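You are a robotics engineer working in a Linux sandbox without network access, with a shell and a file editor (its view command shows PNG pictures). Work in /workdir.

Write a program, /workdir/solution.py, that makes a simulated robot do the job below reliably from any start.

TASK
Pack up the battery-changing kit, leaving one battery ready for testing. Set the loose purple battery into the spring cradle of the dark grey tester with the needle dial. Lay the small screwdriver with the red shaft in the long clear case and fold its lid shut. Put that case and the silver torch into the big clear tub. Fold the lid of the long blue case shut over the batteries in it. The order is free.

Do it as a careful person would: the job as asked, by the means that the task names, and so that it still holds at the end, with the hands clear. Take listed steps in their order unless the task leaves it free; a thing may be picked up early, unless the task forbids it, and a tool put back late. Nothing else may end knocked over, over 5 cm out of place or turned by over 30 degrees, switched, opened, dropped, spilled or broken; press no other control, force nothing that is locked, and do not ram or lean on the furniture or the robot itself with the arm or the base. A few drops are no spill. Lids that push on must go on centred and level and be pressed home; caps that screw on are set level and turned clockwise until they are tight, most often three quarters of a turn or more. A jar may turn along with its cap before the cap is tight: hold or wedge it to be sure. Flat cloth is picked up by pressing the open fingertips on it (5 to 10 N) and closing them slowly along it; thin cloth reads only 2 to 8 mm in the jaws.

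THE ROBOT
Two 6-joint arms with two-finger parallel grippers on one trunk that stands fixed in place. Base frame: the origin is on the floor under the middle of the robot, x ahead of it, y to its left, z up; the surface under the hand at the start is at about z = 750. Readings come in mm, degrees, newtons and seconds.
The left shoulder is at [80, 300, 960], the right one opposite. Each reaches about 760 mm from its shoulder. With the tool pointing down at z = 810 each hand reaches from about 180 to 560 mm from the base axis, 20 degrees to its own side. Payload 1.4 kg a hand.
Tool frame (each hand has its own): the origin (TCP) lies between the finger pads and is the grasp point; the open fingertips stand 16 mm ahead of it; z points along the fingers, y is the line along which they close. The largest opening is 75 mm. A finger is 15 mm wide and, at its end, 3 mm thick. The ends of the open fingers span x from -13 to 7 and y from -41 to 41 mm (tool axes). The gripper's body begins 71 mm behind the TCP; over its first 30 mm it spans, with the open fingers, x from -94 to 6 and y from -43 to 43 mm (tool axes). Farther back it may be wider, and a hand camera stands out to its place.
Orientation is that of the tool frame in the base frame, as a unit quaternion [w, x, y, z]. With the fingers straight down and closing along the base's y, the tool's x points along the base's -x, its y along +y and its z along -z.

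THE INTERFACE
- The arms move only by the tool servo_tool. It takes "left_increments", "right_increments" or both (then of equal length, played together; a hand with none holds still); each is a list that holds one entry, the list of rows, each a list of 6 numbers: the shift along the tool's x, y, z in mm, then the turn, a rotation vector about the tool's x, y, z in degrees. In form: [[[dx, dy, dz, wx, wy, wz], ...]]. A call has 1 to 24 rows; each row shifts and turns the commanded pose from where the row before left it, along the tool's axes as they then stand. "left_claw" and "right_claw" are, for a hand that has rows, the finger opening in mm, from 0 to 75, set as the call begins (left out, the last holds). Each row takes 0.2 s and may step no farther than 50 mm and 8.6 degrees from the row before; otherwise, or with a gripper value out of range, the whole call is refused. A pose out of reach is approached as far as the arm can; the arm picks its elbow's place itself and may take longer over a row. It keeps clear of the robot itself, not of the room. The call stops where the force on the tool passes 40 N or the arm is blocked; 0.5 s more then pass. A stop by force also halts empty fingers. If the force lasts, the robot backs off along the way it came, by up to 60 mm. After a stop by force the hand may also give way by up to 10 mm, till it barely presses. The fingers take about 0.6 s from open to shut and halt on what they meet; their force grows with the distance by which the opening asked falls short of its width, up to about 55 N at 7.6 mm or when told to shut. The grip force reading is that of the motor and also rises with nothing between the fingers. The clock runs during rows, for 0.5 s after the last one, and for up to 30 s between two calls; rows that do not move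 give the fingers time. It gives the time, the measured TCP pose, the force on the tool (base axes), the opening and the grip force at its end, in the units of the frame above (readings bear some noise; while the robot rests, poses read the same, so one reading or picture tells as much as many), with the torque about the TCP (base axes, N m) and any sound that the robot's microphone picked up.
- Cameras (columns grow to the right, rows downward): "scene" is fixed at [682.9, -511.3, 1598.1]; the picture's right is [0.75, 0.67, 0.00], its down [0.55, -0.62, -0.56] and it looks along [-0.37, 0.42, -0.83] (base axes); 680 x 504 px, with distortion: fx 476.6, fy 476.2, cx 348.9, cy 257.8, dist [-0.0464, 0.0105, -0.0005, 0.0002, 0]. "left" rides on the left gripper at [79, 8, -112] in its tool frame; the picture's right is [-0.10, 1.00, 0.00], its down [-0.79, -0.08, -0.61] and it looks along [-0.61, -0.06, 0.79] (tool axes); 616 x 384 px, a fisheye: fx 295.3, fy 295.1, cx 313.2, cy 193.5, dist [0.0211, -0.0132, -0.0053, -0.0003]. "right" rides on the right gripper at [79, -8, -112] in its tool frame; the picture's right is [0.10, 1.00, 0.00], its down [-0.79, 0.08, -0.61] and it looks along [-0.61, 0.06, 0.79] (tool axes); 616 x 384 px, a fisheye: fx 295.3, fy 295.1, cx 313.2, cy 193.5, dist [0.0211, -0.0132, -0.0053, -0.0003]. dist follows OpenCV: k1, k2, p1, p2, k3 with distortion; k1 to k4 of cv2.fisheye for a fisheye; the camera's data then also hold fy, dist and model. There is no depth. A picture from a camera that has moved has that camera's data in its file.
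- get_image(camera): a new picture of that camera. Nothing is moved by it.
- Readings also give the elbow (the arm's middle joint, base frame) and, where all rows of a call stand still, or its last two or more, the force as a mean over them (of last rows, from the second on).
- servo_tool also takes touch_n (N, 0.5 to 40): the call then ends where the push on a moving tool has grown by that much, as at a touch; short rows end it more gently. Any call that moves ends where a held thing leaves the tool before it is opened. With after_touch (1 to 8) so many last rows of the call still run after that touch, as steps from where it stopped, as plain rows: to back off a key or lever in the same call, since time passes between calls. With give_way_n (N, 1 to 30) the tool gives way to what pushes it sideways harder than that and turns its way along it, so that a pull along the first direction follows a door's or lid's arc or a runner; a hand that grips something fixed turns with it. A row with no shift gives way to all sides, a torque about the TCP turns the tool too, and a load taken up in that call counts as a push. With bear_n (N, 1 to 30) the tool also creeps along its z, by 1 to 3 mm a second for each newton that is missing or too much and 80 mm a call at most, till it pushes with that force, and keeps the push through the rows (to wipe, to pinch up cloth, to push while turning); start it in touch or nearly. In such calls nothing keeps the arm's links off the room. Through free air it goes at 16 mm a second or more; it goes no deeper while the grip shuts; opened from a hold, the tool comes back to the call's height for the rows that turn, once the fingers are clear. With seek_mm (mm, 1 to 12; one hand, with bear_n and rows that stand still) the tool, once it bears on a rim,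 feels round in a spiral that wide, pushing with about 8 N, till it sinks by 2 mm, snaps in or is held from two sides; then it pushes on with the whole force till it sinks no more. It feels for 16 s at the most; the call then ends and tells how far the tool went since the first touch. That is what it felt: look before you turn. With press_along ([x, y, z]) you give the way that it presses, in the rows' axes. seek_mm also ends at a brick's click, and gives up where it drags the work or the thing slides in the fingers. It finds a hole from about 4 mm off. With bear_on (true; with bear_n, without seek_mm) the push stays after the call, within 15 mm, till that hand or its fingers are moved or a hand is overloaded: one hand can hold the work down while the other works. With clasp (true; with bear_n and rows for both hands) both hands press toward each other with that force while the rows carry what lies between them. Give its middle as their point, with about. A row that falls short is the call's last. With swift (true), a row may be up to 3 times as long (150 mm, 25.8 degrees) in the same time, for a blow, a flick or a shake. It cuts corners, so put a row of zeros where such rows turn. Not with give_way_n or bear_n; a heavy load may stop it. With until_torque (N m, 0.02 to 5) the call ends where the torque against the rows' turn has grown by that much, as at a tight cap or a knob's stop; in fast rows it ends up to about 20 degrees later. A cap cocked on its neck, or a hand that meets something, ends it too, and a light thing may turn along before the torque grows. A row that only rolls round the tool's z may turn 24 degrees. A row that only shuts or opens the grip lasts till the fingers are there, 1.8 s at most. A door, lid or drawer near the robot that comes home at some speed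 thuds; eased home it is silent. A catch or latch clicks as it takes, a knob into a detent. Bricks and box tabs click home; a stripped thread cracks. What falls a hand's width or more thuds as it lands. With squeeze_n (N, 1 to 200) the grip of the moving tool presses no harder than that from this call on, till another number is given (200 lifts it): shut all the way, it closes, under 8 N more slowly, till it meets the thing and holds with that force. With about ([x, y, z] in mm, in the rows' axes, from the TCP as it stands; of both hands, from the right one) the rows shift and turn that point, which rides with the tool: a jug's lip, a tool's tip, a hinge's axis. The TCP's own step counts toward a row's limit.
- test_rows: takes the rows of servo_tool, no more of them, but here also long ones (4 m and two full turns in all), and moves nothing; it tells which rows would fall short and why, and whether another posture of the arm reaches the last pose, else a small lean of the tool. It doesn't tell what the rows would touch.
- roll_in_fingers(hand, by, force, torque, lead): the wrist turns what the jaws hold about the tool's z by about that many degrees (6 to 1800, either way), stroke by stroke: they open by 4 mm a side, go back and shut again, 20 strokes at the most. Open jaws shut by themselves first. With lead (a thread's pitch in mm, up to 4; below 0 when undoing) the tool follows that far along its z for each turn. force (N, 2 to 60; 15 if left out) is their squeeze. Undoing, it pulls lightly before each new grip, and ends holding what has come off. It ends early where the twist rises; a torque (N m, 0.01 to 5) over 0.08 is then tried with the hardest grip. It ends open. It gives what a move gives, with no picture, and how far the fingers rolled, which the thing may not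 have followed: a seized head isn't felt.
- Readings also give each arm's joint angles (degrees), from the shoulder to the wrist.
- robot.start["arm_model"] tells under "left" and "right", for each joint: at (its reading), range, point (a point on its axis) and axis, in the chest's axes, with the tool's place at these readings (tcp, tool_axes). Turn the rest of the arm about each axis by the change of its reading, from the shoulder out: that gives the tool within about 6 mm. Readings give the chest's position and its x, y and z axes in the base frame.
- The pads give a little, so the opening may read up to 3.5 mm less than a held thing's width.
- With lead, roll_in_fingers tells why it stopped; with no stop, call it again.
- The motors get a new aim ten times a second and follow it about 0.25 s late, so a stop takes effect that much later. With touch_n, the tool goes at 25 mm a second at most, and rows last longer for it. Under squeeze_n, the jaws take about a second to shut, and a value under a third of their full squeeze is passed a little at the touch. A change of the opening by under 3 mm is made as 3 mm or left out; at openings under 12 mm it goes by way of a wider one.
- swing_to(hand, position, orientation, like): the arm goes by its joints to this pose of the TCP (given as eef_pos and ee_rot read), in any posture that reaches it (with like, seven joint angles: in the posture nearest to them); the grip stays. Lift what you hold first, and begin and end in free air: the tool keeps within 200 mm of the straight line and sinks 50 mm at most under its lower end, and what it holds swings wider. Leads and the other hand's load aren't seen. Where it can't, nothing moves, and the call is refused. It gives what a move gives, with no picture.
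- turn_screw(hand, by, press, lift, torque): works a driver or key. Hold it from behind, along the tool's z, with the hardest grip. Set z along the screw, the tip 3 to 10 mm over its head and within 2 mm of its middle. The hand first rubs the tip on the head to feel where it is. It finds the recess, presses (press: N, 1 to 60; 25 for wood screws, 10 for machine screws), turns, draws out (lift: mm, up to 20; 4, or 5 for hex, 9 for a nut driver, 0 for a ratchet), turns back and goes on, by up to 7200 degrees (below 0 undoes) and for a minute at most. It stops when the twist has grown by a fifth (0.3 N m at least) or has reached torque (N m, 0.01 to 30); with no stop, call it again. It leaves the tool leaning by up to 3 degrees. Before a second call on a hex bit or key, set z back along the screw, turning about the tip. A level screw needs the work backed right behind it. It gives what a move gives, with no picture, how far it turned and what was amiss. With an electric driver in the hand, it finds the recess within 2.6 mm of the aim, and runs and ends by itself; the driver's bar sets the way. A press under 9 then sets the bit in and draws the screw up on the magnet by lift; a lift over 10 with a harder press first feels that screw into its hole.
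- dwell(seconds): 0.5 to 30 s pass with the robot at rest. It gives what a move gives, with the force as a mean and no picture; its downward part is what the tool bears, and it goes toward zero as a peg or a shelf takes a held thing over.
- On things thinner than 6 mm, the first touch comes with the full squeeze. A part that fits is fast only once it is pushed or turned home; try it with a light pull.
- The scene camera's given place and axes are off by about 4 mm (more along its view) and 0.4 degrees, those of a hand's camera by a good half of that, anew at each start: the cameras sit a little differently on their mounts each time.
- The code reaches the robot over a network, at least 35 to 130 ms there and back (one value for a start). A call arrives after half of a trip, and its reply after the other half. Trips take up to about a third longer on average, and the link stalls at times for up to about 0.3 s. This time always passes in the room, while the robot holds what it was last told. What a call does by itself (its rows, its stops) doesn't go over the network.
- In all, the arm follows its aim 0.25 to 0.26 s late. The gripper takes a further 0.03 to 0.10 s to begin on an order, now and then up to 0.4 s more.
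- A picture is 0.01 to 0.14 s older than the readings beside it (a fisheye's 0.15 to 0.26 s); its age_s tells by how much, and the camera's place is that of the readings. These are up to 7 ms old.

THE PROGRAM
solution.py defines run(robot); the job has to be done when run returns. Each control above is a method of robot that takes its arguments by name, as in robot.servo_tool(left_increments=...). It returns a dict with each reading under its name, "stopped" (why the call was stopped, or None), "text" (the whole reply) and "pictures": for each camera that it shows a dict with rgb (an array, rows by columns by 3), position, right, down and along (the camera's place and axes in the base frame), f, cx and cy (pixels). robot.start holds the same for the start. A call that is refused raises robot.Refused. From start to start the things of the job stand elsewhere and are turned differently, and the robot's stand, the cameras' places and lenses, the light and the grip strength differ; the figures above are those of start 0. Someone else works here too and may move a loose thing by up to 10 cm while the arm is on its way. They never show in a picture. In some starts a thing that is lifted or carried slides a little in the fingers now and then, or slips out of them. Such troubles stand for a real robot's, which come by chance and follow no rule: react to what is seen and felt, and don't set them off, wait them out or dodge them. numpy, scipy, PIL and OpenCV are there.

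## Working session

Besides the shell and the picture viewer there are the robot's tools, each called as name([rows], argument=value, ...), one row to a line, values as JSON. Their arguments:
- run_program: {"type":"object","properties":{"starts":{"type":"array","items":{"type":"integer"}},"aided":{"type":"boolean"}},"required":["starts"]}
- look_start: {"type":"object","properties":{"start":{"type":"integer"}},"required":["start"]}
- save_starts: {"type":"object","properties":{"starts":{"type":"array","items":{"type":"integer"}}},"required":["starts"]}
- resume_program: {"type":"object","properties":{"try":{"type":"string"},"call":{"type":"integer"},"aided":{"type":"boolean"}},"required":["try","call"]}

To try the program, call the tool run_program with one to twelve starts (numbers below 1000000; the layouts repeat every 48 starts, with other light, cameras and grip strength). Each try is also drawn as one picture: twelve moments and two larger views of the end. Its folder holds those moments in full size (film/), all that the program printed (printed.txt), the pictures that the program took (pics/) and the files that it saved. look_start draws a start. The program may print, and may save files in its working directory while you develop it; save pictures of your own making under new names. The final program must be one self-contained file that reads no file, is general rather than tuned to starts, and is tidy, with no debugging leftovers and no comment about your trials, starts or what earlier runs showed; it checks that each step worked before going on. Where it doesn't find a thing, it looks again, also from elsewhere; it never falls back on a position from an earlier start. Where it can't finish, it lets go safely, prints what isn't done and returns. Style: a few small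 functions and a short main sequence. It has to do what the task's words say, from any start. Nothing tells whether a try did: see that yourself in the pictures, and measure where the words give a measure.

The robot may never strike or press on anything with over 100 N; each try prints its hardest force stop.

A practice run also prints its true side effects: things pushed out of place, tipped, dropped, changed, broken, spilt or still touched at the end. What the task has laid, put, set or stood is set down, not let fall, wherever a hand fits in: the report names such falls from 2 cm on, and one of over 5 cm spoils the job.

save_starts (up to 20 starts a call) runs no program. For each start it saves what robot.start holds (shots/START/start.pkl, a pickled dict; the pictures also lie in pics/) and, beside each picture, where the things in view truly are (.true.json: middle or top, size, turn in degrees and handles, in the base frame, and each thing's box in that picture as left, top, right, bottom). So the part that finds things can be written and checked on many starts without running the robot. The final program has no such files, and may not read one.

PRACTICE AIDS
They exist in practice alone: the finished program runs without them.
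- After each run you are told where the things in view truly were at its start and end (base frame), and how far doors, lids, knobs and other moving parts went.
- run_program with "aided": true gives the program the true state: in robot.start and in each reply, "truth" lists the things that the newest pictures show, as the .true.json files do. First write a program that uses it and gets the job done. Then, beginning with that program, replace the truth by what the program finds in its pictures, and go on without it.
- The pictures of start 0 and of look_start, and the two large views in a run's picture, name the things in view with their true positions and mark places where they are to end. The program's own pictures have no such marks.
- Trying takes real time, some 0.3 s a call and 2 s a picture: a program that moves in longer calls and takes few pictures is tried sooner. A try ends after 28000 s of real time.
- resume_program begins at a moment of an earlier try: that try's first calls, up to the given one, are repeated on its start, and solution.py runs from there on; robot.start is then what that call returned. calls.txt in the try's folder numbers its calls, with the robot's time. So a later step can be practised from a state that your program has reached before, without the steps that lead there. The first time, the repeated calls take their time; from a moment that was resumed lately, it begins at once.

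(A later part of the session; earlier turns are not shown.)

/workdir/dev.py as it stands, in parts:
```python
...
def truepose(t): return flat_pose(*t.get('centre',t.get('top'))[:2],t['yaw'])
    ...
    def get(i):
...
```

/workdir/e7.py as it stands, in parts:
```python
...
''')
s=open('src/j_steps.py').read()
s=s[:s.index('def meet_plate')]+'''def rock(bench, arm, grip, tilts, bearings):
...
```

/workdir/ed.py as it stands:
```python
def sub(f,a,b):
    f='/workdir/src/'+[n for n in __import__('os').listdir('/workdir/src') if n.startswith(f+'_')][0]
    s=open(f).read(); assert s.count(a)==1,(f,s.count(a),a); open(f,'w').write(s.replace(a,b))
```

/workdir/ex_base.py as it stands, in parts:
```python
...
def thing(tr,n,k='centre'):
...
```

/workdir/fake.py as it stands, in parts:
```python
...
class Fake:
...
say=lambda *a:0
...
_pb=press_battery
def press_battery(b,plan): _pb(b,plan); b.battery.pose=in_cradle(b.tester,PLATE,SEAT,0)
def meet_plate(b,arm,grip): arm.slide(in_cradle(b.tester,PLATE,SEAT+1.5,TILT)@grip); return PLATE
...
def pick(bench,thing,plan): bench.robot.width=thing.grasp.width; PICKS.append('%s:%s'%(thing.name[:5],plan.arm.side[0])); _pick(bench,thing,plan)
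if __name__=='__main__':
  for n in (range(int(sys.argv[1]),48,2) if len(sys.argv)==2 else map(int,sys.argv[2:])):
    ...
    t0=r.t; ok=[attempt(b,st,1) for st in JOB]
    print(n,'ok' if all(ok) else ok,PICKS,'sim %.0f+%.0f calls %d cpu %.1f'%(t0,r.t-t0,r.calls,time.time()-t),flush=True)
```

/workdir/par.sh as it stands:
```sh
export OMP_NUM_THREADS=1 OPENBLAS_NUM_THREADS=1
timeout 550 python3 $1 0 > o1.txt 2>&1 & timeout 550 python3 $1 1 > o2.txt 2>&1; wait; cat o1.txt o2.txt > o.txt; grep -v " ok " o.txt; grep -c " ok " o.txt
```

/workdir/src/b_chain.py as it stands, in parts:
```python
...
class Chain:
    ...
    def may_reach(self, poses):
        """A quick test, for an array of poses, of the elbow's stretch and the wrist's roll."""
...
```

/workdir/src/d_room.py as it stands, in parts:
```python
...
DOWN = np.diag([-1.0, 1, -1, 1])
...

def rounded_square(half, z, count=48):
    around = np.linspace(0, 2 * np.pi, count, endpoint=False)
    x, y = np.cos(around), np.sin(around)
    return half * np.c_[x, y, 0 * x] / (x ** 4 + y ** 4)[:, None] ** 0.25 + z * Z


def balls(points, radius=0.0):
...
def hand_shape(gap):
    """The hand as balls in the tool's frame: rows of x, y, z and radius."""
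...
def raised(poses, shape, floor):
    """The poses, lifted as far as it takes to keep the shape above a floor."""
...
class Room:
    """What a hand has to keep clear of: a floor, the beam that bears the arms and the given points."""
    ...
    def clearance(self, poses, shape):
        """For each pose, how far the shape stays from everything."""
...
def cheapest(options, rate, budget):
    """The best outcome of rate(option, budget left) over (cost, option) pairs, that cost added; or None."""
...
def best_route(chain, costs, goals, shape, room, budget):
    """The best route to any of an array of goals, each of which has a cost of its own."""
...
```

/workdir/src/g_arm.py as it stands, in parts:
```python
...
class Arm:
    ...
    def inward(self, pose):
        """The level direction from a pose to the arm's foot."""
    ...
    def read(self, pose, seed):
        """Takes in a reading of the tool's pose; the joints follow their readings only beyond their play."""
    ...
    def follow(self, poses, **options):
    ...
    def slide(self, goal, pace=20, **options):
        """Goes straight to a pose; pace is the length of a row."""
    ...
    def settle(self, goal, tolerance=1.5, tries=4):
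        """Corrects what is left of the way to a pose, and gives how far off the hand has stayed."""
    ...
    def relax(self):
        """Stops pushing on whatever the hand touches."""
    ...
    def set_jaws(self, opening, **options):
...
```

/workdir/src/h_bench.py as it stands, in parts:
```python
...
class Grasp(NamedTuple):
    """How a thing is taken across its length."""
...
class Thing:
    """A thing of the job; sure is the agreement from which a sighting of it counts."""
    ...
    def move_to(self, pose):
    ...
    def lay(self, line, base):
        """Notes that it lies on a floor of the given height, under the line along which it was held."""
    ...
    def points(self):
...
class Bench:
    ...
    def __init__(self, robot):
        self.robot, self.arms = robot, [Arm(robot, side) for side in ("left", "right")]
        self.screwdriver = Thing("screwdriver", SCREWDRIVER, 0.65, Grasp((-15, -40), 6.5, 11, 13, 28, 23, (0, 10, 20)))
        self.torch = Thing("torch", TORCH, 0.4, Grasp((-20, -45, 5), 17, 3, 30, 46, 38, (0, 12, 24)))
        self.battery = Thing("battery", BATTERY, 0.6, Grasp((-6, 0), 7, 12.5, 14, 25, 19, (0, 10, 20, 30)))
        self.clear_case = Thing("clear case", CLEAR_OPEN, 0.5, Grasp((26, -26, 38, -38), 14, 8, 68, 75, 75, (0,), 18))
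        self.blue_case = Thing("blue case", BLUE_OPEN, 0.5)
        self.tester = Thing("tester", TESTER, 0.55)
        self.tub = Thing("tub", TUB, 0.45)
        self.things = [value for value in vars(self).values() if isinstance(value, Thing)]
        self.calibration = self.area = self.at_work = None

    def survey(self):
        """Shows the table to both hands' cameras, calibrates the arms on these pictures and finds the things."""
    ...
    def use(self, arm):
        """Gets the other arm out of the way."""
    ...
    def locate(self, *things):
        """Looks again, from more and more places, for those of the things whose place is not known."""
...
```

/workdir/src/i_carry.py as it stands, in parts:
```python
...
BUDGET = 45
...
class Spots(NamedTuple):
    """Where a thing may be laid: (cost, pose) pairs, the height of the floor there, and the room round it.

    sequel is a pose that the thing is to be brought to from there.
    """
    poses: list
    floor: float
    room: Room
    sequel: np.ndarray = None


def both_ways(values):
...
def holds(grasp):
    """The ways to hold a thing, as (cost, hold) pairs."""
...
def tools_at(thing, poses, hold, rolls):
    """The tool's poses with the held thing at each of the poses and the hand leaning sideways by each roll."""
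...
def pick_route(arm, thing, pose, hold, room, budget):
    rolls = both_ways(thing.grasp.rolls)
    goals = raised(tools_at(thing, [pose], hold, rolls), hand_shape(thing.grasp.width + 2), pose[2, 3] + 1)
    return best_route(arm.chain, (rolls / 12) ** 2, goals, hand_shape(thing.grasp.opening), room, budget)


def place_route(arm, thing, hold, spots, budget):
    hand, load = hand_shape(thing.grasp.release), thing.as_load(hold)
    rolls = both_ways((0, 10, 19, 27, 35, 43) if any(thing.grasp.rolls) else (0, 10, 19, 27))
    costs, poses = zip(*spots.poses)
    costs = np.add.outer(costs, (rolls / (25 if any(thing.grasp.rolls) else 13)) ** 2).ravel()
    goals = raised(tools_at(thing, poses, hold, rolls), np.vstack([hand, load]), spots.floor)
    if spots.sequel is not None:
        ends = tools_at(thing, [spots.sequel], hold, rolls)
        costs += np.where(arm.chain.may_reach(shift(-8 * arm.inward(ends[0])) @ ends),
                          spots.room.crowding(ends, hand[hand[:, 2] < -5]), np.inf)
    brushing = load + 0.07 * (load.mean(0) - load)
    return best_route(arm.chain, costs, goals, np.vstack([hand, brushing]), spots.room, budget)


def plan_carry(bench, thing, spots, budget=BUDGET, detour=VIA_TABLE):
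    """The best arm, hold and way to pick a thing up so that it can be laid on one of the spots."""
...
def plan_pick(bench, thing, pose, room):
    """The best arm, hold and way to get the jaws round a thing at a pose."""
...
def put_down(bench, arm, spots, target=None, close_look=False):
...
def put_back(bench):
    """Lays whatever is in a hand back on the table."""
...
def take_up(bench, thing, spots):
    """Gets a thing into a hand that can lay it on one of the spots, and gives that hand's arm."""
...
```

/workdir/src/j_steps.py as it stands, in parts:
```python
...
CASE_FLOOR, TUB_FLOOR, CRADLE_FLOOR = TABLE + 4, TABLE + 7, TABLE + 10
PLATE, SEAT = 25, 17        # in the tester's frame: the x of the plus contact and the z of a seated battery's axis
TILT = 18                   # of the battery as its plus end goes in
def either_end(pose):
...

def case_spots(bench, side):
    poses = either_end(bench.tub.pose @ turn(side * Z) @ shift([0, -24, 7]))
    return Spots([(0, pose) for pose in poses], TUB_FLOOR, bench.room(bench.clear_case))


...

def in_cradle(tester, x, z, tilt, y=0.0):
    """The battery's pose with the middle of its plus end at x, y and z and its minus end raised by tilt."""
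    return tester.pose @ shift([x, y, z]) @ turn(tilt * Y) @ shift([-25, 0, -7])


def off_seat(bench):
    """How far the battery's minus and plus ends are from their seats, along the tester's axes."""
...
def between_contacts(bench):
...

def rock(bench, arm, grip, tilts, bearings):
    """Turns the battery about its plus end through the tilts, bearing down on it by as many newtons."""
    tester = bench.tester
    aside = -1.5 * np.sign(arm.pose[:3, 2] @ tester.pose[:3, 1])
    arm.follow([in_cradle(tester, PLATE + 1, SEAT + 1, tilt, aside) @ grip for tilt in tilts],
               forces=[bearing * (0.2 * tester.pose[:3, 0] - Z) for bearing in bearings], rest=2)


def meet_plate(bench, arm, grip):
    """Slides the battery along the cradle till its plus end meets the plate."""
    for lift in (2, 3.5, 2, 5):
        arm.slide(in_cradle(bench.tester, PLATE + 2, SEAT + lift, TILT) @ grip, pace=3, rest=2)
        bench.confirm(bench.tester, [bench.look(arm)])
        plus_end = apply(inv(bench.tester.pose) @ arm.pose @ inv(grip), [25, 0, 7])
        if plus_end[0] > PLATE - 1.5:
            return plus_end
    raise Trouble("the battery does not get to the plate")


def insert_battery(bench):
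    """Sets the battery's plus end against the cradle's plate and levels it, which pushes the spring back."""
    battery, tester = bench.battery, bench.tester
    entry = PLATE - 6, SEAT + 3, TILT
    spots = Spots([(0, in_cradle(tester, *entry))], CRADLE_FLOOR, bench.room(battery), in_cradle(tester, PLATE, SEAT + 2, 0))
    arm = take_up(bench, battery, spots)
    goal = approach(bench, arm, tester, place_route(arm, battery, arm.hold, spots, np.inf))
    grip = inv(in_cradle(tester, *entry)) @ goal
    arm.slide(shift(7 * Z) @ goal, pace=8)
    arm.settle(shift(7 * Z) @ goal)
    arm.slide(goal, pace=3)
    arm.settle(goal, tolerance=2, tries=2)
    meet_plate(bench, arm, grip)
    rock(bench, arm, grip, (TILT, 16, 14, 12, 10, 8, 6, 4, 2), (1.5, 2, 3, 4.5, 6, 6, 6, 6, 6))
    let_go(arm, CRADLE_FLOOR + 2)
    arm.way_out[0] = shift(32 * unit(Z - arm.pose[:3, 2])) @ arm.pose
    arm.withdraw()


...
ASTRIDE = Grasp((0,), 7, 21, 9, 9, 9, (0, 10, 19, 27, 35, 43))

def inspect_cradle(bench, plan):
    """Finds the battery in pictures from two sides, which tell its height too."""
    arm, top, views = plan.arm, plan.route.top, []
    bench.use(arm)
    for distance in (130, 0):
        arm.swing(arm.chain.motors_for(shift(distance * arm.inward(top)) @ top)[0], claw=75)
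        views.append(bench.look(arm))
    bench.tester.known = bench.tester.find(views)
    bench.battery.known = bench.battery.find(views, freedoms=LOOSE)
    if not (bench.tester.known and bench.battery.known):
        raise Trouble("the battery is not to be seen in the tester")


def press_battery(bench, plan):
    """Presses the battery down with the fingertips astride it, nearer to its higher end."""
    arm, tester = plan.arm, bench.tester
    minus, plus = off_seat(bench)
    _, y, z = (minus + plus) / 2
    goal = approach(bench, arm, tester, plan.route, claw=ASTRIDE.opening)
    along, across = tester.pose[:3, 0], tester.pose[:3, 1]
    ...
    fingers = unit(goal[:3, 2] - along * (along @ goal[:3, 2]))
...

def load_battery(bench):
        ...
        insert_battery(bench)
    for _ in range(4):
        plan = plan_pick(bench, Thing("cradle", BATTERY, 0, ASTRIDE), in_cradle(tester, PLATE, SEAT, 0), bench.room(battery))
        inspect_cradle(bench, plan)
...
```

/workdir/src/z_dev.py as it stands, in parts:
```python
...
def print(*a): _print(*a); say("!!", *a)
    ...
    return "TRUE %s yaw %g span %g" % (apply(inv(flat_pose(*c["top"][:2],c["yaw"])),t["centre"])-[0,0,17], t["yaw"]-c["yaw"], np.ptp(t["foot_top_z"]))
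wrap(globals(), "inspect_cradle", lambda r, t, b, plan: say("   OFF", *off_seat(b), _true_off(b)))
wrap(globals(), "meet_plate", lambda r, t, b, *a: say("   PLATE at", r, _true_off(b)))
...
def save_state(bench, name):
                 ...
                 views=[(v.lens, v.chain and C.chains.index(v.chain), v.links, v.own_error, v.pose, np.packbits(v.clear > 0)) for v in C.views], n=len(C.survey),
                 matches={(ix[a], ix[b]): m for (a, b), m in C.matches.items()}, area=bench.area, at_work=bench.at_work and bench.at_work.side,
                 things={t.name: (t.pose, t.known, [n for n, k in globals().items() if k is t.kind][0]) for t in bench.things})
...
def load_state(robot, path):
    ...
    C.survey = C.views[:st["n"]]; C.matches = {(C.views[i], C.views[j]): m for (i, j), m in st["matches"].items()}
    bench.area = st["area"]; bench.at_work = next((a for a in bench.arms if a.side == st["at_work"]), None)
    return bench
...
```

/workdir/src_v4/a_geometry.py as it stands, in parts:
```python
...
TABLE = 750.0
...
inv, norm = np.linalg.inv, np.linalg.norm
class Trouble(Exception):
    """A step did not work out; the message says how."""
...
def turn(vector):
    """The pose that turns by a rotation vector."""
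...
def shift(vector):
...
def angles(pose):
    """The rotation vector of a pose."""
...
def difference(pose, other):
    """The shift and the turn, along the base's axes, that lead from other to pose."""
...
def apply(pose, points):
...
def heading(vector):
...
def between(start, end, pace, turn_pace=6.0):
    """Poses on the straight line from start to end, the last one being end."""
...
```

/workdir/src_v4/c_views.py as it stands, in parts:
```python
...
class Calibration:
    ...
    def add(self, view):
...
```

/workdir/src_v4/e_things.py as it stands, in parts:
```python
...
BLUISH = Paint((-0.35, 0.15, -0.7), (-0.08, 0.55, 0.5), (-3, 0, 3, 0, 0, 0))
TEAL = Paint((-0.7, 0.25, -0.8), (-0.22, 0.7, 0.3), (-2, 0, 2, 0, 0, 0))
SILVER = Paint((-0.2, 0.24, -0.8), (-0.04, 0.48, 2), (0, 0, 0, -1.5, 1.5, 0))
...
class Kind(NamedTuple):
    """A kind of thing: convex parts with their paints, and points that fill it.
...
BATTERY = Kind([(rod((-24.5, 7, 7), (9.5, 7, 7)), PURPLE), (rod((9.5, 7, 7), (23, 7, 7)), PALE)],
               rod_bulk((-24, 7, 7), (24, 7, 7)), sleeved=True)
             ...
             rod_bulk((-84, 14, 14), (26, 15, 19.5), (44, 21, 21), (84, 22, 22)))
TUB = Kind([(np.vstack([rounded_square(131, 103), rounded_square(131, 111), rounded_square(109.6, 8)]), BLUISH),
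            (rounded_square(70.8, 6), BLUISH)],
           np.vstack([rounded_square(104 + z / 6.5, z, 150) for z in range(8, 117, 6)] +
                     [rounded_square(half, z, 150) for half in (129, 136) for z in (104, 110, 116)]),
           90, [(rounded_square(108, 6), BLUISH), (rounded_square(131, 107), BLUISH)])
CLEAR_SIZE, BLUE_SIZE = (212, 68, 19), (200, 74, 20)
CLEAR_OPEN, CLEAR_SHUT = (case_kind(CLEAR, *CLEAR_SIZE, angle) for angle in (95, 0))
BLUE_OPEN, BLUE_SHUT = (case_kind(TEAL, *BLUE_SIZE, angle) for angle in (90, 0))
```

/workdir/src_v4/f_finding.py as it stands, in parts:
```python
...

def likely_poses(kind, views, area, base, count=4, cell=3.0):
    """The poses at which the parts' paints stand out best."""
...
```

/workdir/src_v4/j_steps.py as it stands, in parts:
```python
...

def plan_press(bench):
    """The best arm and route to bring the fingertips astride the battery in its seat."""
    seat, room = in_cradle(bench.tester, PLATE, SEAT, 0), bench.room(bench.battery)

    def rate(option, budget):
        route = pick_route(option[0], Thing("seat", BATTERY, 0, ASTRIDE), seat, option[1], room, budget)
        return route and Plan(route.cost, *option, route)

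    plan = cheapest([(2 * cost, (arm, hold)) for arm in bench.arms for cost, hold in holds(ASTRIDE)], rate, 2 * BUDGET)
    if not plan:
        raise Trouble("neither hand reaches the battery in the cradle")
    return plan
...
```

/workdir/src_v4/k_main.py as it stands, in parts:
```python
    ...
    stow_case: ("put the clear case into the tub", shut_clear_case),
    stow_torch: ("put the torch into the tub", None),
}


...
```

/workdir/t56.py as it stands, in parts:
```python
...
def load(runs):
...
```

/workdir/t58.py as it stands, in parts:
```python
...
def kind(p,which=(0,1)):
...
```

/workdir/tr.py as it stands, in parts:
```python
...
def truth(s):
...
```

```bash
cd /workdir
cat > e8.py <<'E'
from ed import sub
sub('d','''def rounded_square(half, z, count=48):
    around = np.linspace(0, 2 * np.pi, count, endpoint=False)
    x, y = np.cos(around), np.sin(around)
    return half * np.c_[x, y, 0 * x] / (x ** 4 + y ** 4)[:, None] ** 0.25 + z * Z
''','''def rounded_square(half, z, count=48, stretch=1.018):
    """A level ring that is a little longer along y than along x."""
    around = np.linspace(0, 2 * np.pi, count, endpoint=False)
    ring = np.c_[np.cos(around), np.sin(around), 0 * around]
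    return half * ring / norm(ring, 3.4, axis=1, keepdims=True) * [1 / stretch, stretch, 0] + z * Z
''')
sub('e','''TUB = Kind([(np.vstack([rounded_square(131, 103), rounded_square(131, 111), rounded_square(109.6, 8)]), BLUISH),
            (rounded_square(70.8, 6), BLUISH)],
           np.vstack([rounded_square(104 + z / 6.5, z, 150) for z in range(8, 117, 6)] +
                     [rounded_square(half, z, 150) for half in (129, 136) for z in (104, 110, 116)]),
           90, [(rounded_square(108, 6), BLUISH), (rounded_square(131, 107), BLUISH)])
''','''TUB = Kind([(np.vstack([rounded_square(136.6, 90.5), rounded_square(136.2, 102.6), rounded_square(111.5, 7.4)]), BLUISH),
            (rounded_square(123.2, 102.7), PAST_BLUISH)],
           np.vstack([rounded_square(103 + 0.18 * z, z, 150) for z in range(8, 117, 6)] +
                     [rounded_square(half, z, 150) for half, z in ((136, 91), (136, 97), (136, 103), (130, 109), (128, 116))]),
           180, [(rounded_square(half, z, stretch=1), BLUISH) for half, z in ((110, 6), (135, 100))])
''')
sub('e','''TEAL = Paint''','''PAST_BLUISH = BLUISH._replace(contrast=(3, 0, -3, 0, 0, 0))
TEAL = Paint''')
sub('f','count=4, cell=3.0','count=6, cell=3.0')
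sub('h','Thing("tub", TUB, 0.45)','Thing("tub", TUB, 0.55)')
sub('h','Grasp((-6, 0), 7, 12.5,','Grasp((-15, -10), 7, 12.5,')
sub('h','''        self.calibration = self.area = self.at_work = None
''','''        self.calibration = self.area = self.at_work = None
        self.tub_pulled = np.zeros(3)
''')
sub('i','''    sequel is a pose that the thing is to be brought to from there.
    """
    poses: list
    floor: float
    room: Room
    sequel: np.ndarray = None
''','''    sequel is a pose that the thing is to be brought to from there, and rolls are the
    (cost, angle) pairs by which the hand has to lean sideways.
    """
    poses: list
    floor: float
    room: Room
    sequel: np.ndarray = None
    rolls: tuple = ()
''')
sub('i','''    goals = raised(tools_at(thing, [pose], hold, rolls), hand_shape(thing.grasp.width + 2), pose[2, 3] + 1)
    return best_route(arm.chain, (rolls / 12) ** 2, goals, hand_shape(thing.grasp.opening), room, budget)
''','''    wanted = tools_at(thing, [pose], hold, rolls)
    goals = raised(wanted, hand_shape(thing.grasp.width + 2), pose[2, 3] + 1)
    shallow = (goals - wanted)[:, 2, 3] / abs(16 - thing.grasp.depth)
    costs = np.where(shallow < 0.65, (rolls / 12) ** 2 + 12 * shallow ** 2, np.inf)
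    return best_route(arm.chain, costs, goals, hand_shape(thing.grasp.opening), room, budget)
''')
sub('i','''    rolls = both_ways((0, 10, 19, 27, 35, 43) if any(thing.grasp.rolls) else (0, 10, 19, 27))
    costs, poses = zip(*spots.poses)
    costs = np.add.outer(costs, (rolls / (25 if any(thing.grasp.rolls) else 13)) ** 2).ravel()
''','''    ease, most = (25, 43) if any(thing.grasp.rolls) else (13, 27)
    leans = spots.rolls or [((roll / ease) ** 2, roll) for roll in (0, 10, 19, 27, 35, 43) if roll <= most]
    roll_costs, rolls = zip(*{(cost, sign * roll) for cost, roll in leans for sign in (1, -1)})
    costs, poses = zip(*spots.poses)
    costs = np.add.outer(costs, roll_costs).ravel()
''')
sub('i','load + 0.07 * (load.mean(0) - load)','load + 0.1 * (load.mean(0) - load)')
s=open('src/j_steps.py').read()
a,b=s.index('def case_spots'),s.index('def in_cradle')
s=s[:a]+'''RIM = Grasp((0,), 108, 0, 14, 40, 40, (0, 6, 12))


def drag_tub(bench, move):
    """Slides the tub over the table by its rim."""
    tub, rim, before = bench.tub, Thing("tub", TUB, 0, RIM), bench.tub.pose
    put_back(bench)
    side = min((tub.pose @ turn(angle * Z) for angle in range(0, 360, 90)), key=lambda side: side[0, 1])
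    plan = plan_pick(bench, rim, side @ shift([0, 109, 0]) @ turn(-10 * X), bench.room())
    arm, goal = plan.arm, approach(bench, plan.arm, tub, plan.route, close_look=False, claw=RIM.opening)
    arm.slide(goal, pace=8)
    arm.settle(goal)
    arm.set_jaws(0, squeeze_n=15)
    arm.way_out = [shift(move) @ pose for pose in arm.way_out]
    try:
        arm.slide(shift(move) @ goal, pace=6, rest=2)
    finally:
        arm.relax()
        arm.set_jaws(RIM.opening)
        tub.move_to(arm.pose @ inv(goal) @ tub.pose)
        bench.tub_pulled += difference(tub.pose, before)[:3] * [1, 1, 0]
        tub.lay(tub.pose, TABLE)
        tub.known = False
    bench.locate(tub)


def reach_tub(bench, plan):
    """Gives the outcome of plan(), having pulled the tub nearer if there was none."""
    tub, here, outcome = bench.tub, bench.tub.pose, plan()
    room, shape = bench.room(tub, *tub.contents), balls(tub.kind.bulk, 4)
    arm = min(bench.arms, key=lambda arm: norm(arm.chain.points[0] - here[:3, 3]))
    for length, angle in itertools.product((30, 55, 80, 105), (0, 25, -25, 50, -50)):
        move = apply(turn(angle * Z), length * arm.inward(here))
        if not outcome and room.clearance(between(here, shift(move) @ here, 15), shape).min() > 0:
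            tub.move_to(shift(0.8 * move) @ here)
            helps = plan()
            tub.move_to(here)
            if helps:
                drag_tub(bench, move)
                outcome = plan()
                break
    if not outcome:
        raise Trouble("neither hand reaches into the tub")
    return outcome


def return_tub(bench):
    if norm(bench.tub_pulled) > 25:
        drag_tub(bench, -bench.tub_pulled)


def case_spots(bench, side):
    poses = [(cost, pose) for cost, y in ((0, -12), (1.5, -24)) for pose in either_end(bench.tub.pose @ turn(side * Z) @ shift([0, y, 7]))]
    return Spots(poses, TUB_FLOOR, bench.room(bench.clear_case))


def torch_spots(bench, case_pose):
    """Places on the tub's floor beside a case that has the given pose."""
    case, tub = bench.clear_case, bench.tub
    side = min(range(0, 360, 90), key=lambda side: apply(inv(tub.pose @ turn(side * Z)), case_pose[:3, 3])[1])
    poses = [(abs(x) / 30, pose) for x in (-14, 0, 14) for y in (44, 54, 64)
             for pose in either_end(tub.pose @ turn(side * Z) @ shift([x, y, 7]))]
    others = [thing.points() for thing in bench.things if thing not in (case, bench.torch) and thing.known]
    return Spots(poses, TUB_FLOOR, Room(others + [apply(case_pose, case.kind.bulk)]))


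class Side(NamedTuple):
    cost: float
    angle: float


def stow_case(bench):
    def rate(side, budget):
        spots = case_spots(bench, side)
        first = plan_carry(bench, bench.clear_case, spots, budget)
        second = first and plan_carry(bench, bench.torch, torch_spots(bench, spots.poses[0][1]), budget - first.cost)
        return second and Side(first.cost + second.cost, side)

    bench.locate(bench.tub, bench.clear_case, bench.torch)
    side = reach_tub(bench, lambda: cheapest([(0, 90), (0, 270), (3, 0), (3, 180)], rate, 1.4 * BUDGET))
    spots = case_spots(bench, side.angle)
    put_down(bench, take_up(bench, bench.clear_case, spots), spots, bench.tub)
    bench.tub.contents.append(bench.clear_case)


def stow_torch(bench):
    bench.locate(bench.tub, bench.torch)
    reach_tub(bench, lambda: plan_carry(bench, bench.torch, torch_spots(bench, bench.clear_case.pose)))
    spots = torch_spots(bench, bench.clear_case.pose)
    put_down(bench, take_up(bench, bench.torch, spots), spots, bench.tub)
    bench.tub.contents.append(bench.torch)


'''+s[b:]
a,b=s.index('def rock'),s.index('def meet_plate')
s=s[:a]+s[b:]
s=s.replace('''    spots = Spots([(0, in_cradle(tester, *entry))], CRADLE_FLOOR, bench.room(battery), in_cradle(tester, PLATE, SEAT + 2, 0))
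''','''    spots = Spots([(0, in_cradle(tester, *entry))], CRADLE_FLOOR, bench.room(battery),
                  in_cradle(tester, PLATE + 6, SEAT + 2, 3), ((0, 42), (2, 36)))
''')
s=s.replace('''    rock(bench, arm, grip, (TILT, 16, 14, 12, 10, 8, 6, 4, 2), (1.5, 2, 3, 4.5, 6, 6, 6, 6, 6))
''','''    push = apply(tester.pose, [0.15, 0.15 * np.sign(goal[:3, 2] @ tester.pose[:3, 1]), -1]) - tester.pose[:3, 3]
    arm.follow([in_cradle(tester, PLATE + 1, SEAT, tilt) @ grip for tilt in (TILT, TILT, 16, 14, 12, 10, 8, 7)],
               forces=[force * push for force in (1, 2, 3, 4, 5, 6, 6, 6)], rest=2)
''')
a=s.index('def inspect_cradle')
s=s[:a]+'''def plan_press(bench):
    """The best arm and route to bring the fingertips astride the battery in its seat."""
    seat = in_cradle(bench.tester, PLATE, SEAT, 0)
    return plan_pick(bench, Thing("cradle", BATTERY, 0, ASTRIDE), seat, bench.room(bench.battery))


def inspect_cradle(bench):
    """Finds the battery in pictures from two sides, which tell its height too."""
    plan, views = plan_press(bench), []
    arm, top = plan.arm, plan.route.top
'''+s[s.index('    bench.use(arm)\n    for distance in (130, 0)'):]
s=s.replace('''def press_battery(bench, plan):''','def press_battery(bench):').replace('''    arm, tester = plan.arm, bench.tester
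    minus, plus''','''    plan, tester = plan_press(bench), bench.tester
    arm = plan.arm
    minus, plus''')
s=s[:s.index('    for _ in range(4):\n        plan = plan_pick')]+'''    for presses in range(4):
        inspect_cradle(bench)
        if not between_contacts(bench):
            break
        if off_seat(bench)[:, 2].mean() < (2.3 if presses else 1.5):
            return
        press_battery(bench)
    raise Trouble("the battery does not sit in the cradle")
'''
open('src/j_steps.py','w').write(s)
sub('k','''    stow_torch: ("put the torch into the tub", None),
''','''    stow_torch: ("put the torch into the tub", None),
    return_tub: ("push the tub back to its place", None),
''')
sub('z','lambda r, t, b, plan: say("   OFF"','lambda r, t, b: say("   OFF"')
sub('z','area=bench.area, at_work','area=bench.area, pulled=bench.tub_pulled, contents=[t.name for t in bench.tub.contents], at_work')
sub('z','''    bench.area = st["area"];''','''    bench.tub_pulled = st.get("pulled", np.zeros(3)); bench.tub.contents = [t for t in bench.things if t.name in st.get("contents", [])]
    bench.area = st["area"];''')
s=open('fake.py').read()
s=s.replace("def press_battery(b,plan): _pb(b,plan);","def press_battery(b): _pb(b);")
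s=s.replace("if __name__","""_drag=drag_tub
def drag_tub(b,m): b.robot.width=14; PICKS.append('DRAG%d'%norm(m)); _drag(b,m)
Bench.seek=lambda s,t:setattr(t,'known',True) or True
_ap=approach
def approach(b,arm,thing,route,*a,**k): PICKS.append('%.0f'%route.cost); return _ap(b,arm,thing,route,*a,**k)
if __name__""").replace("else ok,PICKS,","else ok,' '.join(PICKS),")
open('fake.py','w').write(s)
E
python3 e8.py && bash par.sh fake.py; sort -k1 -n o.txt | sed 's/sim.*cpu//' | cut -c1-130 | head -60
```

```text
Traceback (most recent call last):
  File "/workdir/fake.py", line 49, in <module>
    t0=r.t; ok=[attempt(b,st,1) for st in JOB]
                ~~~~~~~^^^^^^^^
  File "/workdir/src/k_main.py", line 19, in attempt
    step(bench)
    ~~~~^^^^^^^
  File "/workdir/src/j_steps.py", line 283, in load_battery
    insert_battery(bench)
    ~~~~~~~~~~~~~~^^^^^^^
  File "/workdir/src/j_steps.py", line 206, in insert_battery
    arm = take_up(bench, battery, spots)
  File "/workdir/src/i_carry.py", line 201, in take_up
    plan = plan_carry(bench, thing, spots)
  File "/workdir/src/i_carry.py", line 88, in plan_carry
    return cheapest([(cost, (arm, hold)) for arm in bench.arms for cost, hold in holds(thing.grasp)], rate, budget)
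  File "/workdir/src/d_room.py", line 98, in cheapest
    outcome = rate(option, budget - cost)
  File "/workdir/src/i_carry.py", line 85, in rate
    place = pick and place_route(arm, thing, hold, spots, budget - pick.cost)
                     ~~~~~~~~~~~^^^^^^^^^^^^^^^^^^^^^^^^^^^^^^^^^^^^^^^^^^^^^
  File "/workdir/src/i_carry.py", line 72, in place_route
    costs += np.where(arm.chain.may_reach(shift(-8 * arm.inward(ends[0])) @ ends),
numpy._core._exceptions._UFuncOutputCastingError: Cannot cast ufunc 'add' output from dtype('float64') to dtype('int64') with casting rule 'same_kind'
Traceback (most recent call last):
  File "/workdir/fake.py", line 49, in <module>
    t0=r.t; ok=[attempt(b,st,1) for st in JOB]
                ~~~~~~~^^^^^^^^
  File "/workdir/src/k_main.py", line 19, in attempt
    step(bench)
    ~~~~^^^^^^^
  File "/workdir/src/j_steps.py", line 283, in load_battery
    insert_battery(bench)
    ~~~~~~~~~~~~~~^^^^^^^
  File "/workdir/src/j_steps.py", line 206, in insert_battery
    arm = take_up(bench, battery, spots)
  File "/workdir/src/i_carry.py", line 201, in take_up
    plan = plan_carry(bench, thing, spots)
  File "/workdir/src/i_carry.py", line 88, in plan_carry
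    return cheapest([(cost, (arm, hold)) for arm in bench.arms for cost, hold in holds(thing.grasp)], rate, budget)
  File "/workdir/src/d_room.py", line 98, in cheapest
    outcome = rate(option, budget - cost)
  File "/workdir/src/i_carry.py", line 85, in rate
    place = pick and place_route(arm, thing, hold, spots, budget - pick.cost)
                     ~~~~~~~~~~~^^^^^^^^^^^^^^^^^^^^^^^^^^^^^^^^^^^^^^^^^^^^^
  File "/workdir/src/i_carry.py", line 72, in place_route
    costs += np.where(arm.chain.may_reach(shift(-8 * arm.inward(ends[0])) @ ends),
numpy._core._exceptions._UFuncOutputCastingError: Cannot cast ufunc 'add' output from dtype('float64') to dtype('int64') with casting rule 'same_kind'
0
                      spots.room.crowding(ends, hand[hand[:, 2] < -5]), np.inf)
                      spots.room.crowding(ends, hand[hand[:, 2] < -5]), np.inf)
                     ~~~~~~~~~~~^^^^^^^^^^^^^^^^^^^^^^^^^^^^^^^^^^^^^^^^^^^^^
                     ~~~~~~~~~~~^^^^^^^^^^^^^^^^^^^^^^^^^^^^^^^^^^^^^^^^^^^^^
                ~~~~~~~^^^^^^^^
                ~~~~~~~^^^^^^^^
    arm = take_up(bench, battery, spots)
    arm = take_up(bench, battery, spots)
    costs += np.where(arm.chain.may_reach(shift(-8 * arm.inward(ends[0])) @ ends),
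    costs += np.where(arm.chain.may_reach(shift(-8 * arm.inward(ends[0])) @ ends),
    insert_battery(bench)
    insert_battery(bench)
    outcome = rate(option, budget - cost)
    outcome = rate(option, budget - cost)
    place = pick and place_route(arm, thing, hold, spots, budget - pick.cost)
    place = pick and place_route(arm, thing, hold, spots, budget - pick.cost)
    plan = plan_carry(bench, thing, spots)
    plan = plan_carry(bench, thing, spots)
    return cheapest([(cost, (arm, hold)) for arm in bench.arms for cost, hold in holds(thing.grasp)], rate, budget)
    return cheapest([(cost, (arm, hold)) for arm in bench.arms for cost, hold in holds(thing.grasp)], rate, budget)
    step(bench)
    step(bench)
    t0=r.t; ok=[attempt(b,st,1) for st in JOB]
    t0=r.t; ok=[attempt(b,st,1) for st in JOB]
    ~~~~^^^^^^^
    ~~~~^^^^^^^
    ~~~~~~~~~~~~~~^^^^^^^
    ~~~~~~~~~~~~~~^^^^^^^
  File "/workdir/fake.py", line 49, in <module>
  File "/workdir/fake.py", line 49, in <module>
  File "/workdir/src/d_room.py", line 98, in cheapest
  File "/workdir/src/d_room.py", line 98, in cheapest
  File "/workdir/src/i_carry.py", line 201, in take_up
  File "/workdir/src/i_carry.py", line 201, in take_up
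  File "/workdir/src/i_carry.py", line 72, in place_route
  File "/workdir/src/i_carry.py", line 72, in place_route
  File "/workdir/src/i_carry.py", line 85, in rate
  File "/workdir/src/i_carry.py", line 85, in rate
  File "/workdir/src/i_carry.py", line 88, in plan_carry
  File "/workdir/src/i_carry.py", line 88, in plan_carry
  File "/workdir/src/j_steps.py", line 206, in insert_battery
  File "/workdir/src/j_steps.py", line 206, in insert_battery
  File "/workdir/src/j_steps.py", line 283, in load_battery
  File "/workdir/src/j_steps.py", line 283, in load_battery
  File "/workdir/src/k_main.py", line 19, in attempt
  File "/workdir/src/k_main.py", line 19, in attempt
Traceback (most recent call last):
Traceback (most recent call last):
numpy._core._exceptions._UFuncOutputCastingError: Cannot cast ufunc 'add' output from dtype('float64') to dtype('int64') with cast
numpy._core._exceptions._UFuncOutputCastingError: Cannot cast ufunc 'add' output from dtype('float64') to dtype('int64') with cast
```

```bash
cd /workdir && python3 - <<'E'
from ed import sub
sub('i','''        costs += np.where(arm.chain.may_reach(shift(-8 * arm.inward(ends[0])) @ ends),
                          spots''','''        costs = costs + np.where(arm.chain.may_reach(shift(-8 * arm.inward(ends[0])) @ ends),
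                                 spots''')
E
cat > par.sh <<'E'
export OMP_NUM_THREADS=1 OPENBLAS_NUM_THREADS=1
timeout 550 python3 $1 0 > o1.txt 2>&1 & timeout 550 python3 $1 1 > o2.txt 2>&1; wait; cat o1.txt o2.txt > o.txt; grep -v " ok " o.txt | tail -25 | cut -c1-200; grep -c " ok " o.txt
E
bash par.sh fake.py; grep " ok " o.txt | sort -k1 -n | sed 's/sim.*cpu//' | cut -c1-130 | head -60
```

```text
load_battery: neither hand can take the battery to its place
4 [True, True, True, False, True, True, True] 0 screw:r 0 3 0 clear:l 0 0 clear:r 0 5 torch:r 0 6 sim 36+135 calls 83 cpu 7.0
load_battery: neither hand can take the battery to its place
stow_case: neither hand can take the clear case to its place
42 [True, True, True, False, False, True, True] 1 screw:r 1 10 0 torch:r 0 4 sim 36+93 calls 60 cpu 6.1
load_battery: neither hand can take the battery to its place
29 [True, True, True, False, True, True, True] 0 screw:l 0 3 0 clear:l 0 2 torch:l 1 1 sim 38+101 calls 67 cpu 2.6
45
0 ok 0 screw:l 0 3 0 batte:l 1 0 batte:l 0 3 5 clear:l 0 0 clear:r 0 2 torch:r 0 1  4.6
1 ok 0 screw:l 0 3 0 batte:l 0 3 3 clear:l 0 2 torch:r 2 1  2.6
2 ok 0 screw:l 0 3 0 batte:l 0 0 batte:l 0 3 7 clear:l 0 0 clear:r 0 8 torch:r 0 1  6.0
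3 ok 0 screw:l 0 3 0 batte:l 0 0 batte:l 0 5 4 clear:l 0 0 clear:r 0 2 torch:r 0 1  4.0
5 ok 0 screw:l 0 3 0 batte:l 1 3 4 clear:l 0 13 torch:l 0 2  3.7
6 ok 0 screw:l 0 3 0 batte:l 0 0 batte:l 0 8 4 clear:l 0 0 clear:r 0 2 torch:r 0 1  5.2
7 ok 0 screw:l 0 3 0 batte:l 1 2 batte:l 1 8 3 clear:l 0 7 torch:r 0 3  7.5
8 ok 0 screw:l 8 0 screw:l 0 3 1 batte:l 7 3 3 clear:l 0 5 torch:r 6 1  5.6
9 ok 0 screw:l 0 3 0 batte:l 0 3 3 clear:l 0 2 torch:l 1 1  2.8
10 ok 0 screw:l 0 3 0 batte:l 1 0 batte:l 0 3 7 clear:l 0 0 clear:r 0 2 torch:r 2 4  6.9
11 ok 0 screw:l 0 3 2 batte:l 0 6 5 clear:l 0 0 clear:r 0 2 torch:r 0 1  4.7
12 ok 0 screw:l 0 3 0 batte:l 0 4 3 clear:l 0 5 torch:r 1 3  3.9
13 ok 0 screw:l 0 3 0 batte:l 0 4 4 clear:l 0 0 clear:r 0 2 torch:r 0 1  3.4
14 ok 0 screw:l 0 3 1 batte:l 0 4 4 clear:l 0 0 clear:r 0 2 torch:r 0 1  5.0
15 ok 0 screw:l 0 3 0 batte:l 0 5 3 clear:l 0 0 clear:r 0 2 torch:r 0 1  3.7
16 ok 0 screw:l 2 3 0 batte:l 0 0 batte:l 0 3 4 clear:l 0 7 torch:r 1 2  6.6
17 ok 0 screw:l 0 3 1 batte:l 0 7 4 clear:l 0 0 clear:r 0 2 torch:r 0 1  3.2
18 ok 0 screw:l 1 3 0 batte:l 0 3 4 clear:l 0 0 clear:r 0 2 torch:r 0 3  4.5
19 ok 0 screw:l 2 5 0 batte:l 0 0 batte:l 0 4 3 clear:l 7 2 torch:l 1 1  3.3
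20 ok 0 screw:l 0 3 0 batte:l 11 1 batte:l 0 3 4 clear:l 0 0 clear:r 0 10 torch:r 0 12  7.0
21 ok 0 screw:l 0 3 0 batte:l 0 0 batte:l 0 3 3 clear:l 0 6 torch:r 3 4  5.8
22 ok 0 screw:l 1 3 0 batte:l 0 0 batte:l 0 3 5 clear:r 0 2 torch:r 1 1  2.8
23 ok 0 screw:l 0 3 0 batte:l 3 0 batte:l 0 3 4 clear:l 0 8 torch:r 1 3  5.0
24 ok 0 screw:l 0 3 0 batte:l 1 0 batte:l 0 4 4 clear:r 0 5 torch:r 0 1  4.5
25 ok 0 screw:l 1 3 3 batte:l 1 0 batte:l 0 4 4 clear:r 4 5 torch:r 1 1  4.8
26 ok 0 screw:l 0 3 0 batte:l 3 0 batte:l 0 3 3 clear:l 0 0 clear:r 0 2 torch:r 0 3  5.0
27 ok 0 screw:l 2 3 0 batte:l 0 0 batte:l 0 4 3 clear:r 0 5 torch:r 0 1  4.1
28 ok 0 screw:l 0 3 0 batte:l 0 5 4 clear:l 0 0 clear:r 0 2 torch:r 0 1  3.3
30 ok 0 screw:l 0 3 0 batte:l 1 0 batte:l 0 4 4 clear:l 0 0 clear:r 0 2 torch:r 0 1  6.4
31 ok 0 screw:l 0 3 0 batte:l 0 0 batte:l 0 3 3 clear:l 0 0 clear:r 0 7 torch:r 0 5  7.8
32 ok 0 screw:r 3 3 0 batte:l 0 3 3 clear:l 0 0 clear:r 0 4 torch:r 0 3  5.1
33 ok 0 screw:l 0 3 0 batte:l 0 0 batte:l 0 4 7 clear:l 0 0 clear:r 0 2 torch:r 0 1  4.2
34 ok 0 screw:l 0 3 0 batte:l 0 0 batte:l 0 3 3 clear:l 0 4 torch:r 0 1  4.8
35 ok 0 screw:l 0 3 0 batte:l 0 0 batte:l 0 3 3 clear:l 0 0 clear:r 0 2 torch:r 1 2  5.2
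36 ok 0 screw:l 0 3 2 batte:l 3 5 4 clear:l 0 0 clear:r 0 2 torch:r 2 1  4.5
37 ok 0 screw:l 0 3 0 batte:l 7 5 4 clear:l 0 0 clear:r 0 2 torch:r 0 3  5.1
38 ok 0 screw:l 0 3 0 batte:l 7 5 7 clear:l 0 0 clear:r 0 4 torch:r 0 3  5.4
39 ok 0 screw:l 0 3 0 batte:l 0 3 4 clear:l 0 5 torch:l 0 3  4.3
40 ok 0 screw:l 0 3 0 batte:l 0 0 batte:l 0 4 7 clear:l 1 0 clear:r 0 4 torch:r 0 3  7.7
41 ok 0 screw:l 0 3 0 batte:l 0 0 batte:l 0 4 3 clear:l 0 0 clear:r 0 2 torch:r 2 1  6.1
43 ok 0 screw:l 3 3 0 batte:l 0 4 3 clear:l 0 7 torch:r 0 3  4.2
44 ok 0 screw:l 0 3 0 batte:l 0 4 3 clear:l 0 8 torch:r 0 1  3.0
45 ok 0 screw:l 2 4 0 batte:l 2 0 batte:l 0 6 4 clear:l 0 8 torch:r 0 1  6.8
46 ok 0 screw:l 0 3 0 batte:l 0 0 batte:l 0 5 3 clear:l 0 8 torch:r 0 3  5.2
47 ok 0 screw:l 0 3 0 batte:l 3 0 batte:l 0 3 4 clear:l 0 0 clear:r 0 5 torch:r 0 4  7.9
```

```bash
cd /workdir && cat > t59.py <<'E'
exec(open("fake.py").read().split("if __name__")[0])
def setup(n,shut=True):
    r=Fake(n); b=Bench(r); T=truth(n)
    for th,nm in zip(b.things,('small screwdriver','torch','doubtful battery','clear case','blue case','tester cradle','clear plastic tub')): th.pose=truepose(T[nm]); th.known=True
    for a in b.arms: a.chain.errors[16]=-1
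    e=b.tester.pose[0,3]-369; b.area=(e,-720),(e+600,620)
    if shut: b.clear_case.kind=CLEAR_SHUT; b.blue_case.kind=BLUE_SHUT; b.things.remove(b.screwdriver)
    return b
if __name__=='__main__':
  for n in map(int,sys.argv[1:]):
    b=setup(n); print('==',n,{t.name:(*t.pose[:2,3].round().astype(int).tolist(),round(heading(t.pose[:3,0]))) for t in b.things})
    bat=b.battery; tester=b.tester
    spots = Spots([(0, in_cradle(tester, PLATE - 6, SEAT + 3, TILT))], CRADLE_FLOOR, b.room(bat), in_cradle(tester, PLATE + 6, SEAT + 2, 3), ((0, 42), (2, 36)))
    for a in b.arms:
      for c,h in holds(bat.grasp):
        p=pick_route(a,bat,bat.pose,h,b.room(bat),99); q=place_route(a,bat,h,spots,99)
        if p or q: print(a.side,'x',round(inv(h)[0,3]),'pitch',angles(h@DOWN).round()[[1,2]],'%.1f'%c,'pick',p and round(p.cost,1),'place',q and round(q.cost,1))
E
python3 t59.py 4 29 42
```

```text
== 4 {'torch': (410, -276, 98), 'battery': (709, 162, 178), 'clear case': (431, 119, -68), 'blue case': (490, -500, -90), 'tester': (654, -13, -90), 'tub': (642, -234, 0)}
left x -23 pitch [42.  0.] 4.4 pick None place 13.8
left x -22 pitch [32.  0.] 2.6 pick None place 7.5
left x -17 pitch [  0. 179.] 0.3 pick None place 13.2
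left x -18 pitch [42.  0.] 4.7 pick None place 5.4
left x -17 pitch [32.  0.] 2.8 pick None place 3.6
left x -12 pitch [  0. 179.] 0.6 pick None place 21.5
== 29 {'torch': (240, -24, -90), 'battery': (623, 347, -129), 'clear case': (409, 267, -3), 'blue case': (390, -234, -90), 'tester': (554, 253, -90), 'tub': (424, 26, 90)}
left x -23 pitch [42.  0.] 4.4 pick None place 13.8
left x -22 pitch [32.  0.] 2.6 pick None place 8.4
left x -20 pitch [22.  0.] 1.2 pick None place 8.3
left x -17 pitch [11.  0.] 0.3 pick None place 8.6
left x -17 pitch [  0. 179.] 0.3 pick None place 13.2
left x -13 pitch [ -0. 179.] 0.3 pick 4.9 place None
left x -10 pitch [ -0. 177.] 1.2 pick 1.0 place None
left x -8 pitch [ -0. 173.] 2.6 pick 0.0 place None
left x -7 pitch [ -0. 168.] 4.4 pick 1.6 place None
left x -18 pitch [42.  0.] 4.7 pick None place 9.4
left x -17 pitch [32.  0.] 2.8 pick None place 7.1
left x -15 pitch [22.  0.] 1.5 pick None place 6.8
left x -12 pitch [  0. 179.] 0.6 pick None place 11.2
left x -8 pitch [ -0. 179.] 0.6 pick 4.9 place None
left x -5 pitch [ -0. 177.] 1.5 pick 1.0 place None
left x -3 pitch [ -0. 173.] 2.8 pick 0.0 place None
left x -2 pitch [ -0. 168.] 4.7 pick 2.5 place None
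== 42 {'torch': (321, -425, 100), 'battery': (694, 57, -45), 'clear case': (544, 68, 69), 'blue case': (490, -532, -90), 'tester': (654, -45, -90), 'tub': (598, -238, 1)}
left x -23 pitch [42.  0.] 4.4 pick None place 14.3
left x -18 pitch [42.  0.] 4.7 pick None place 5.4
```

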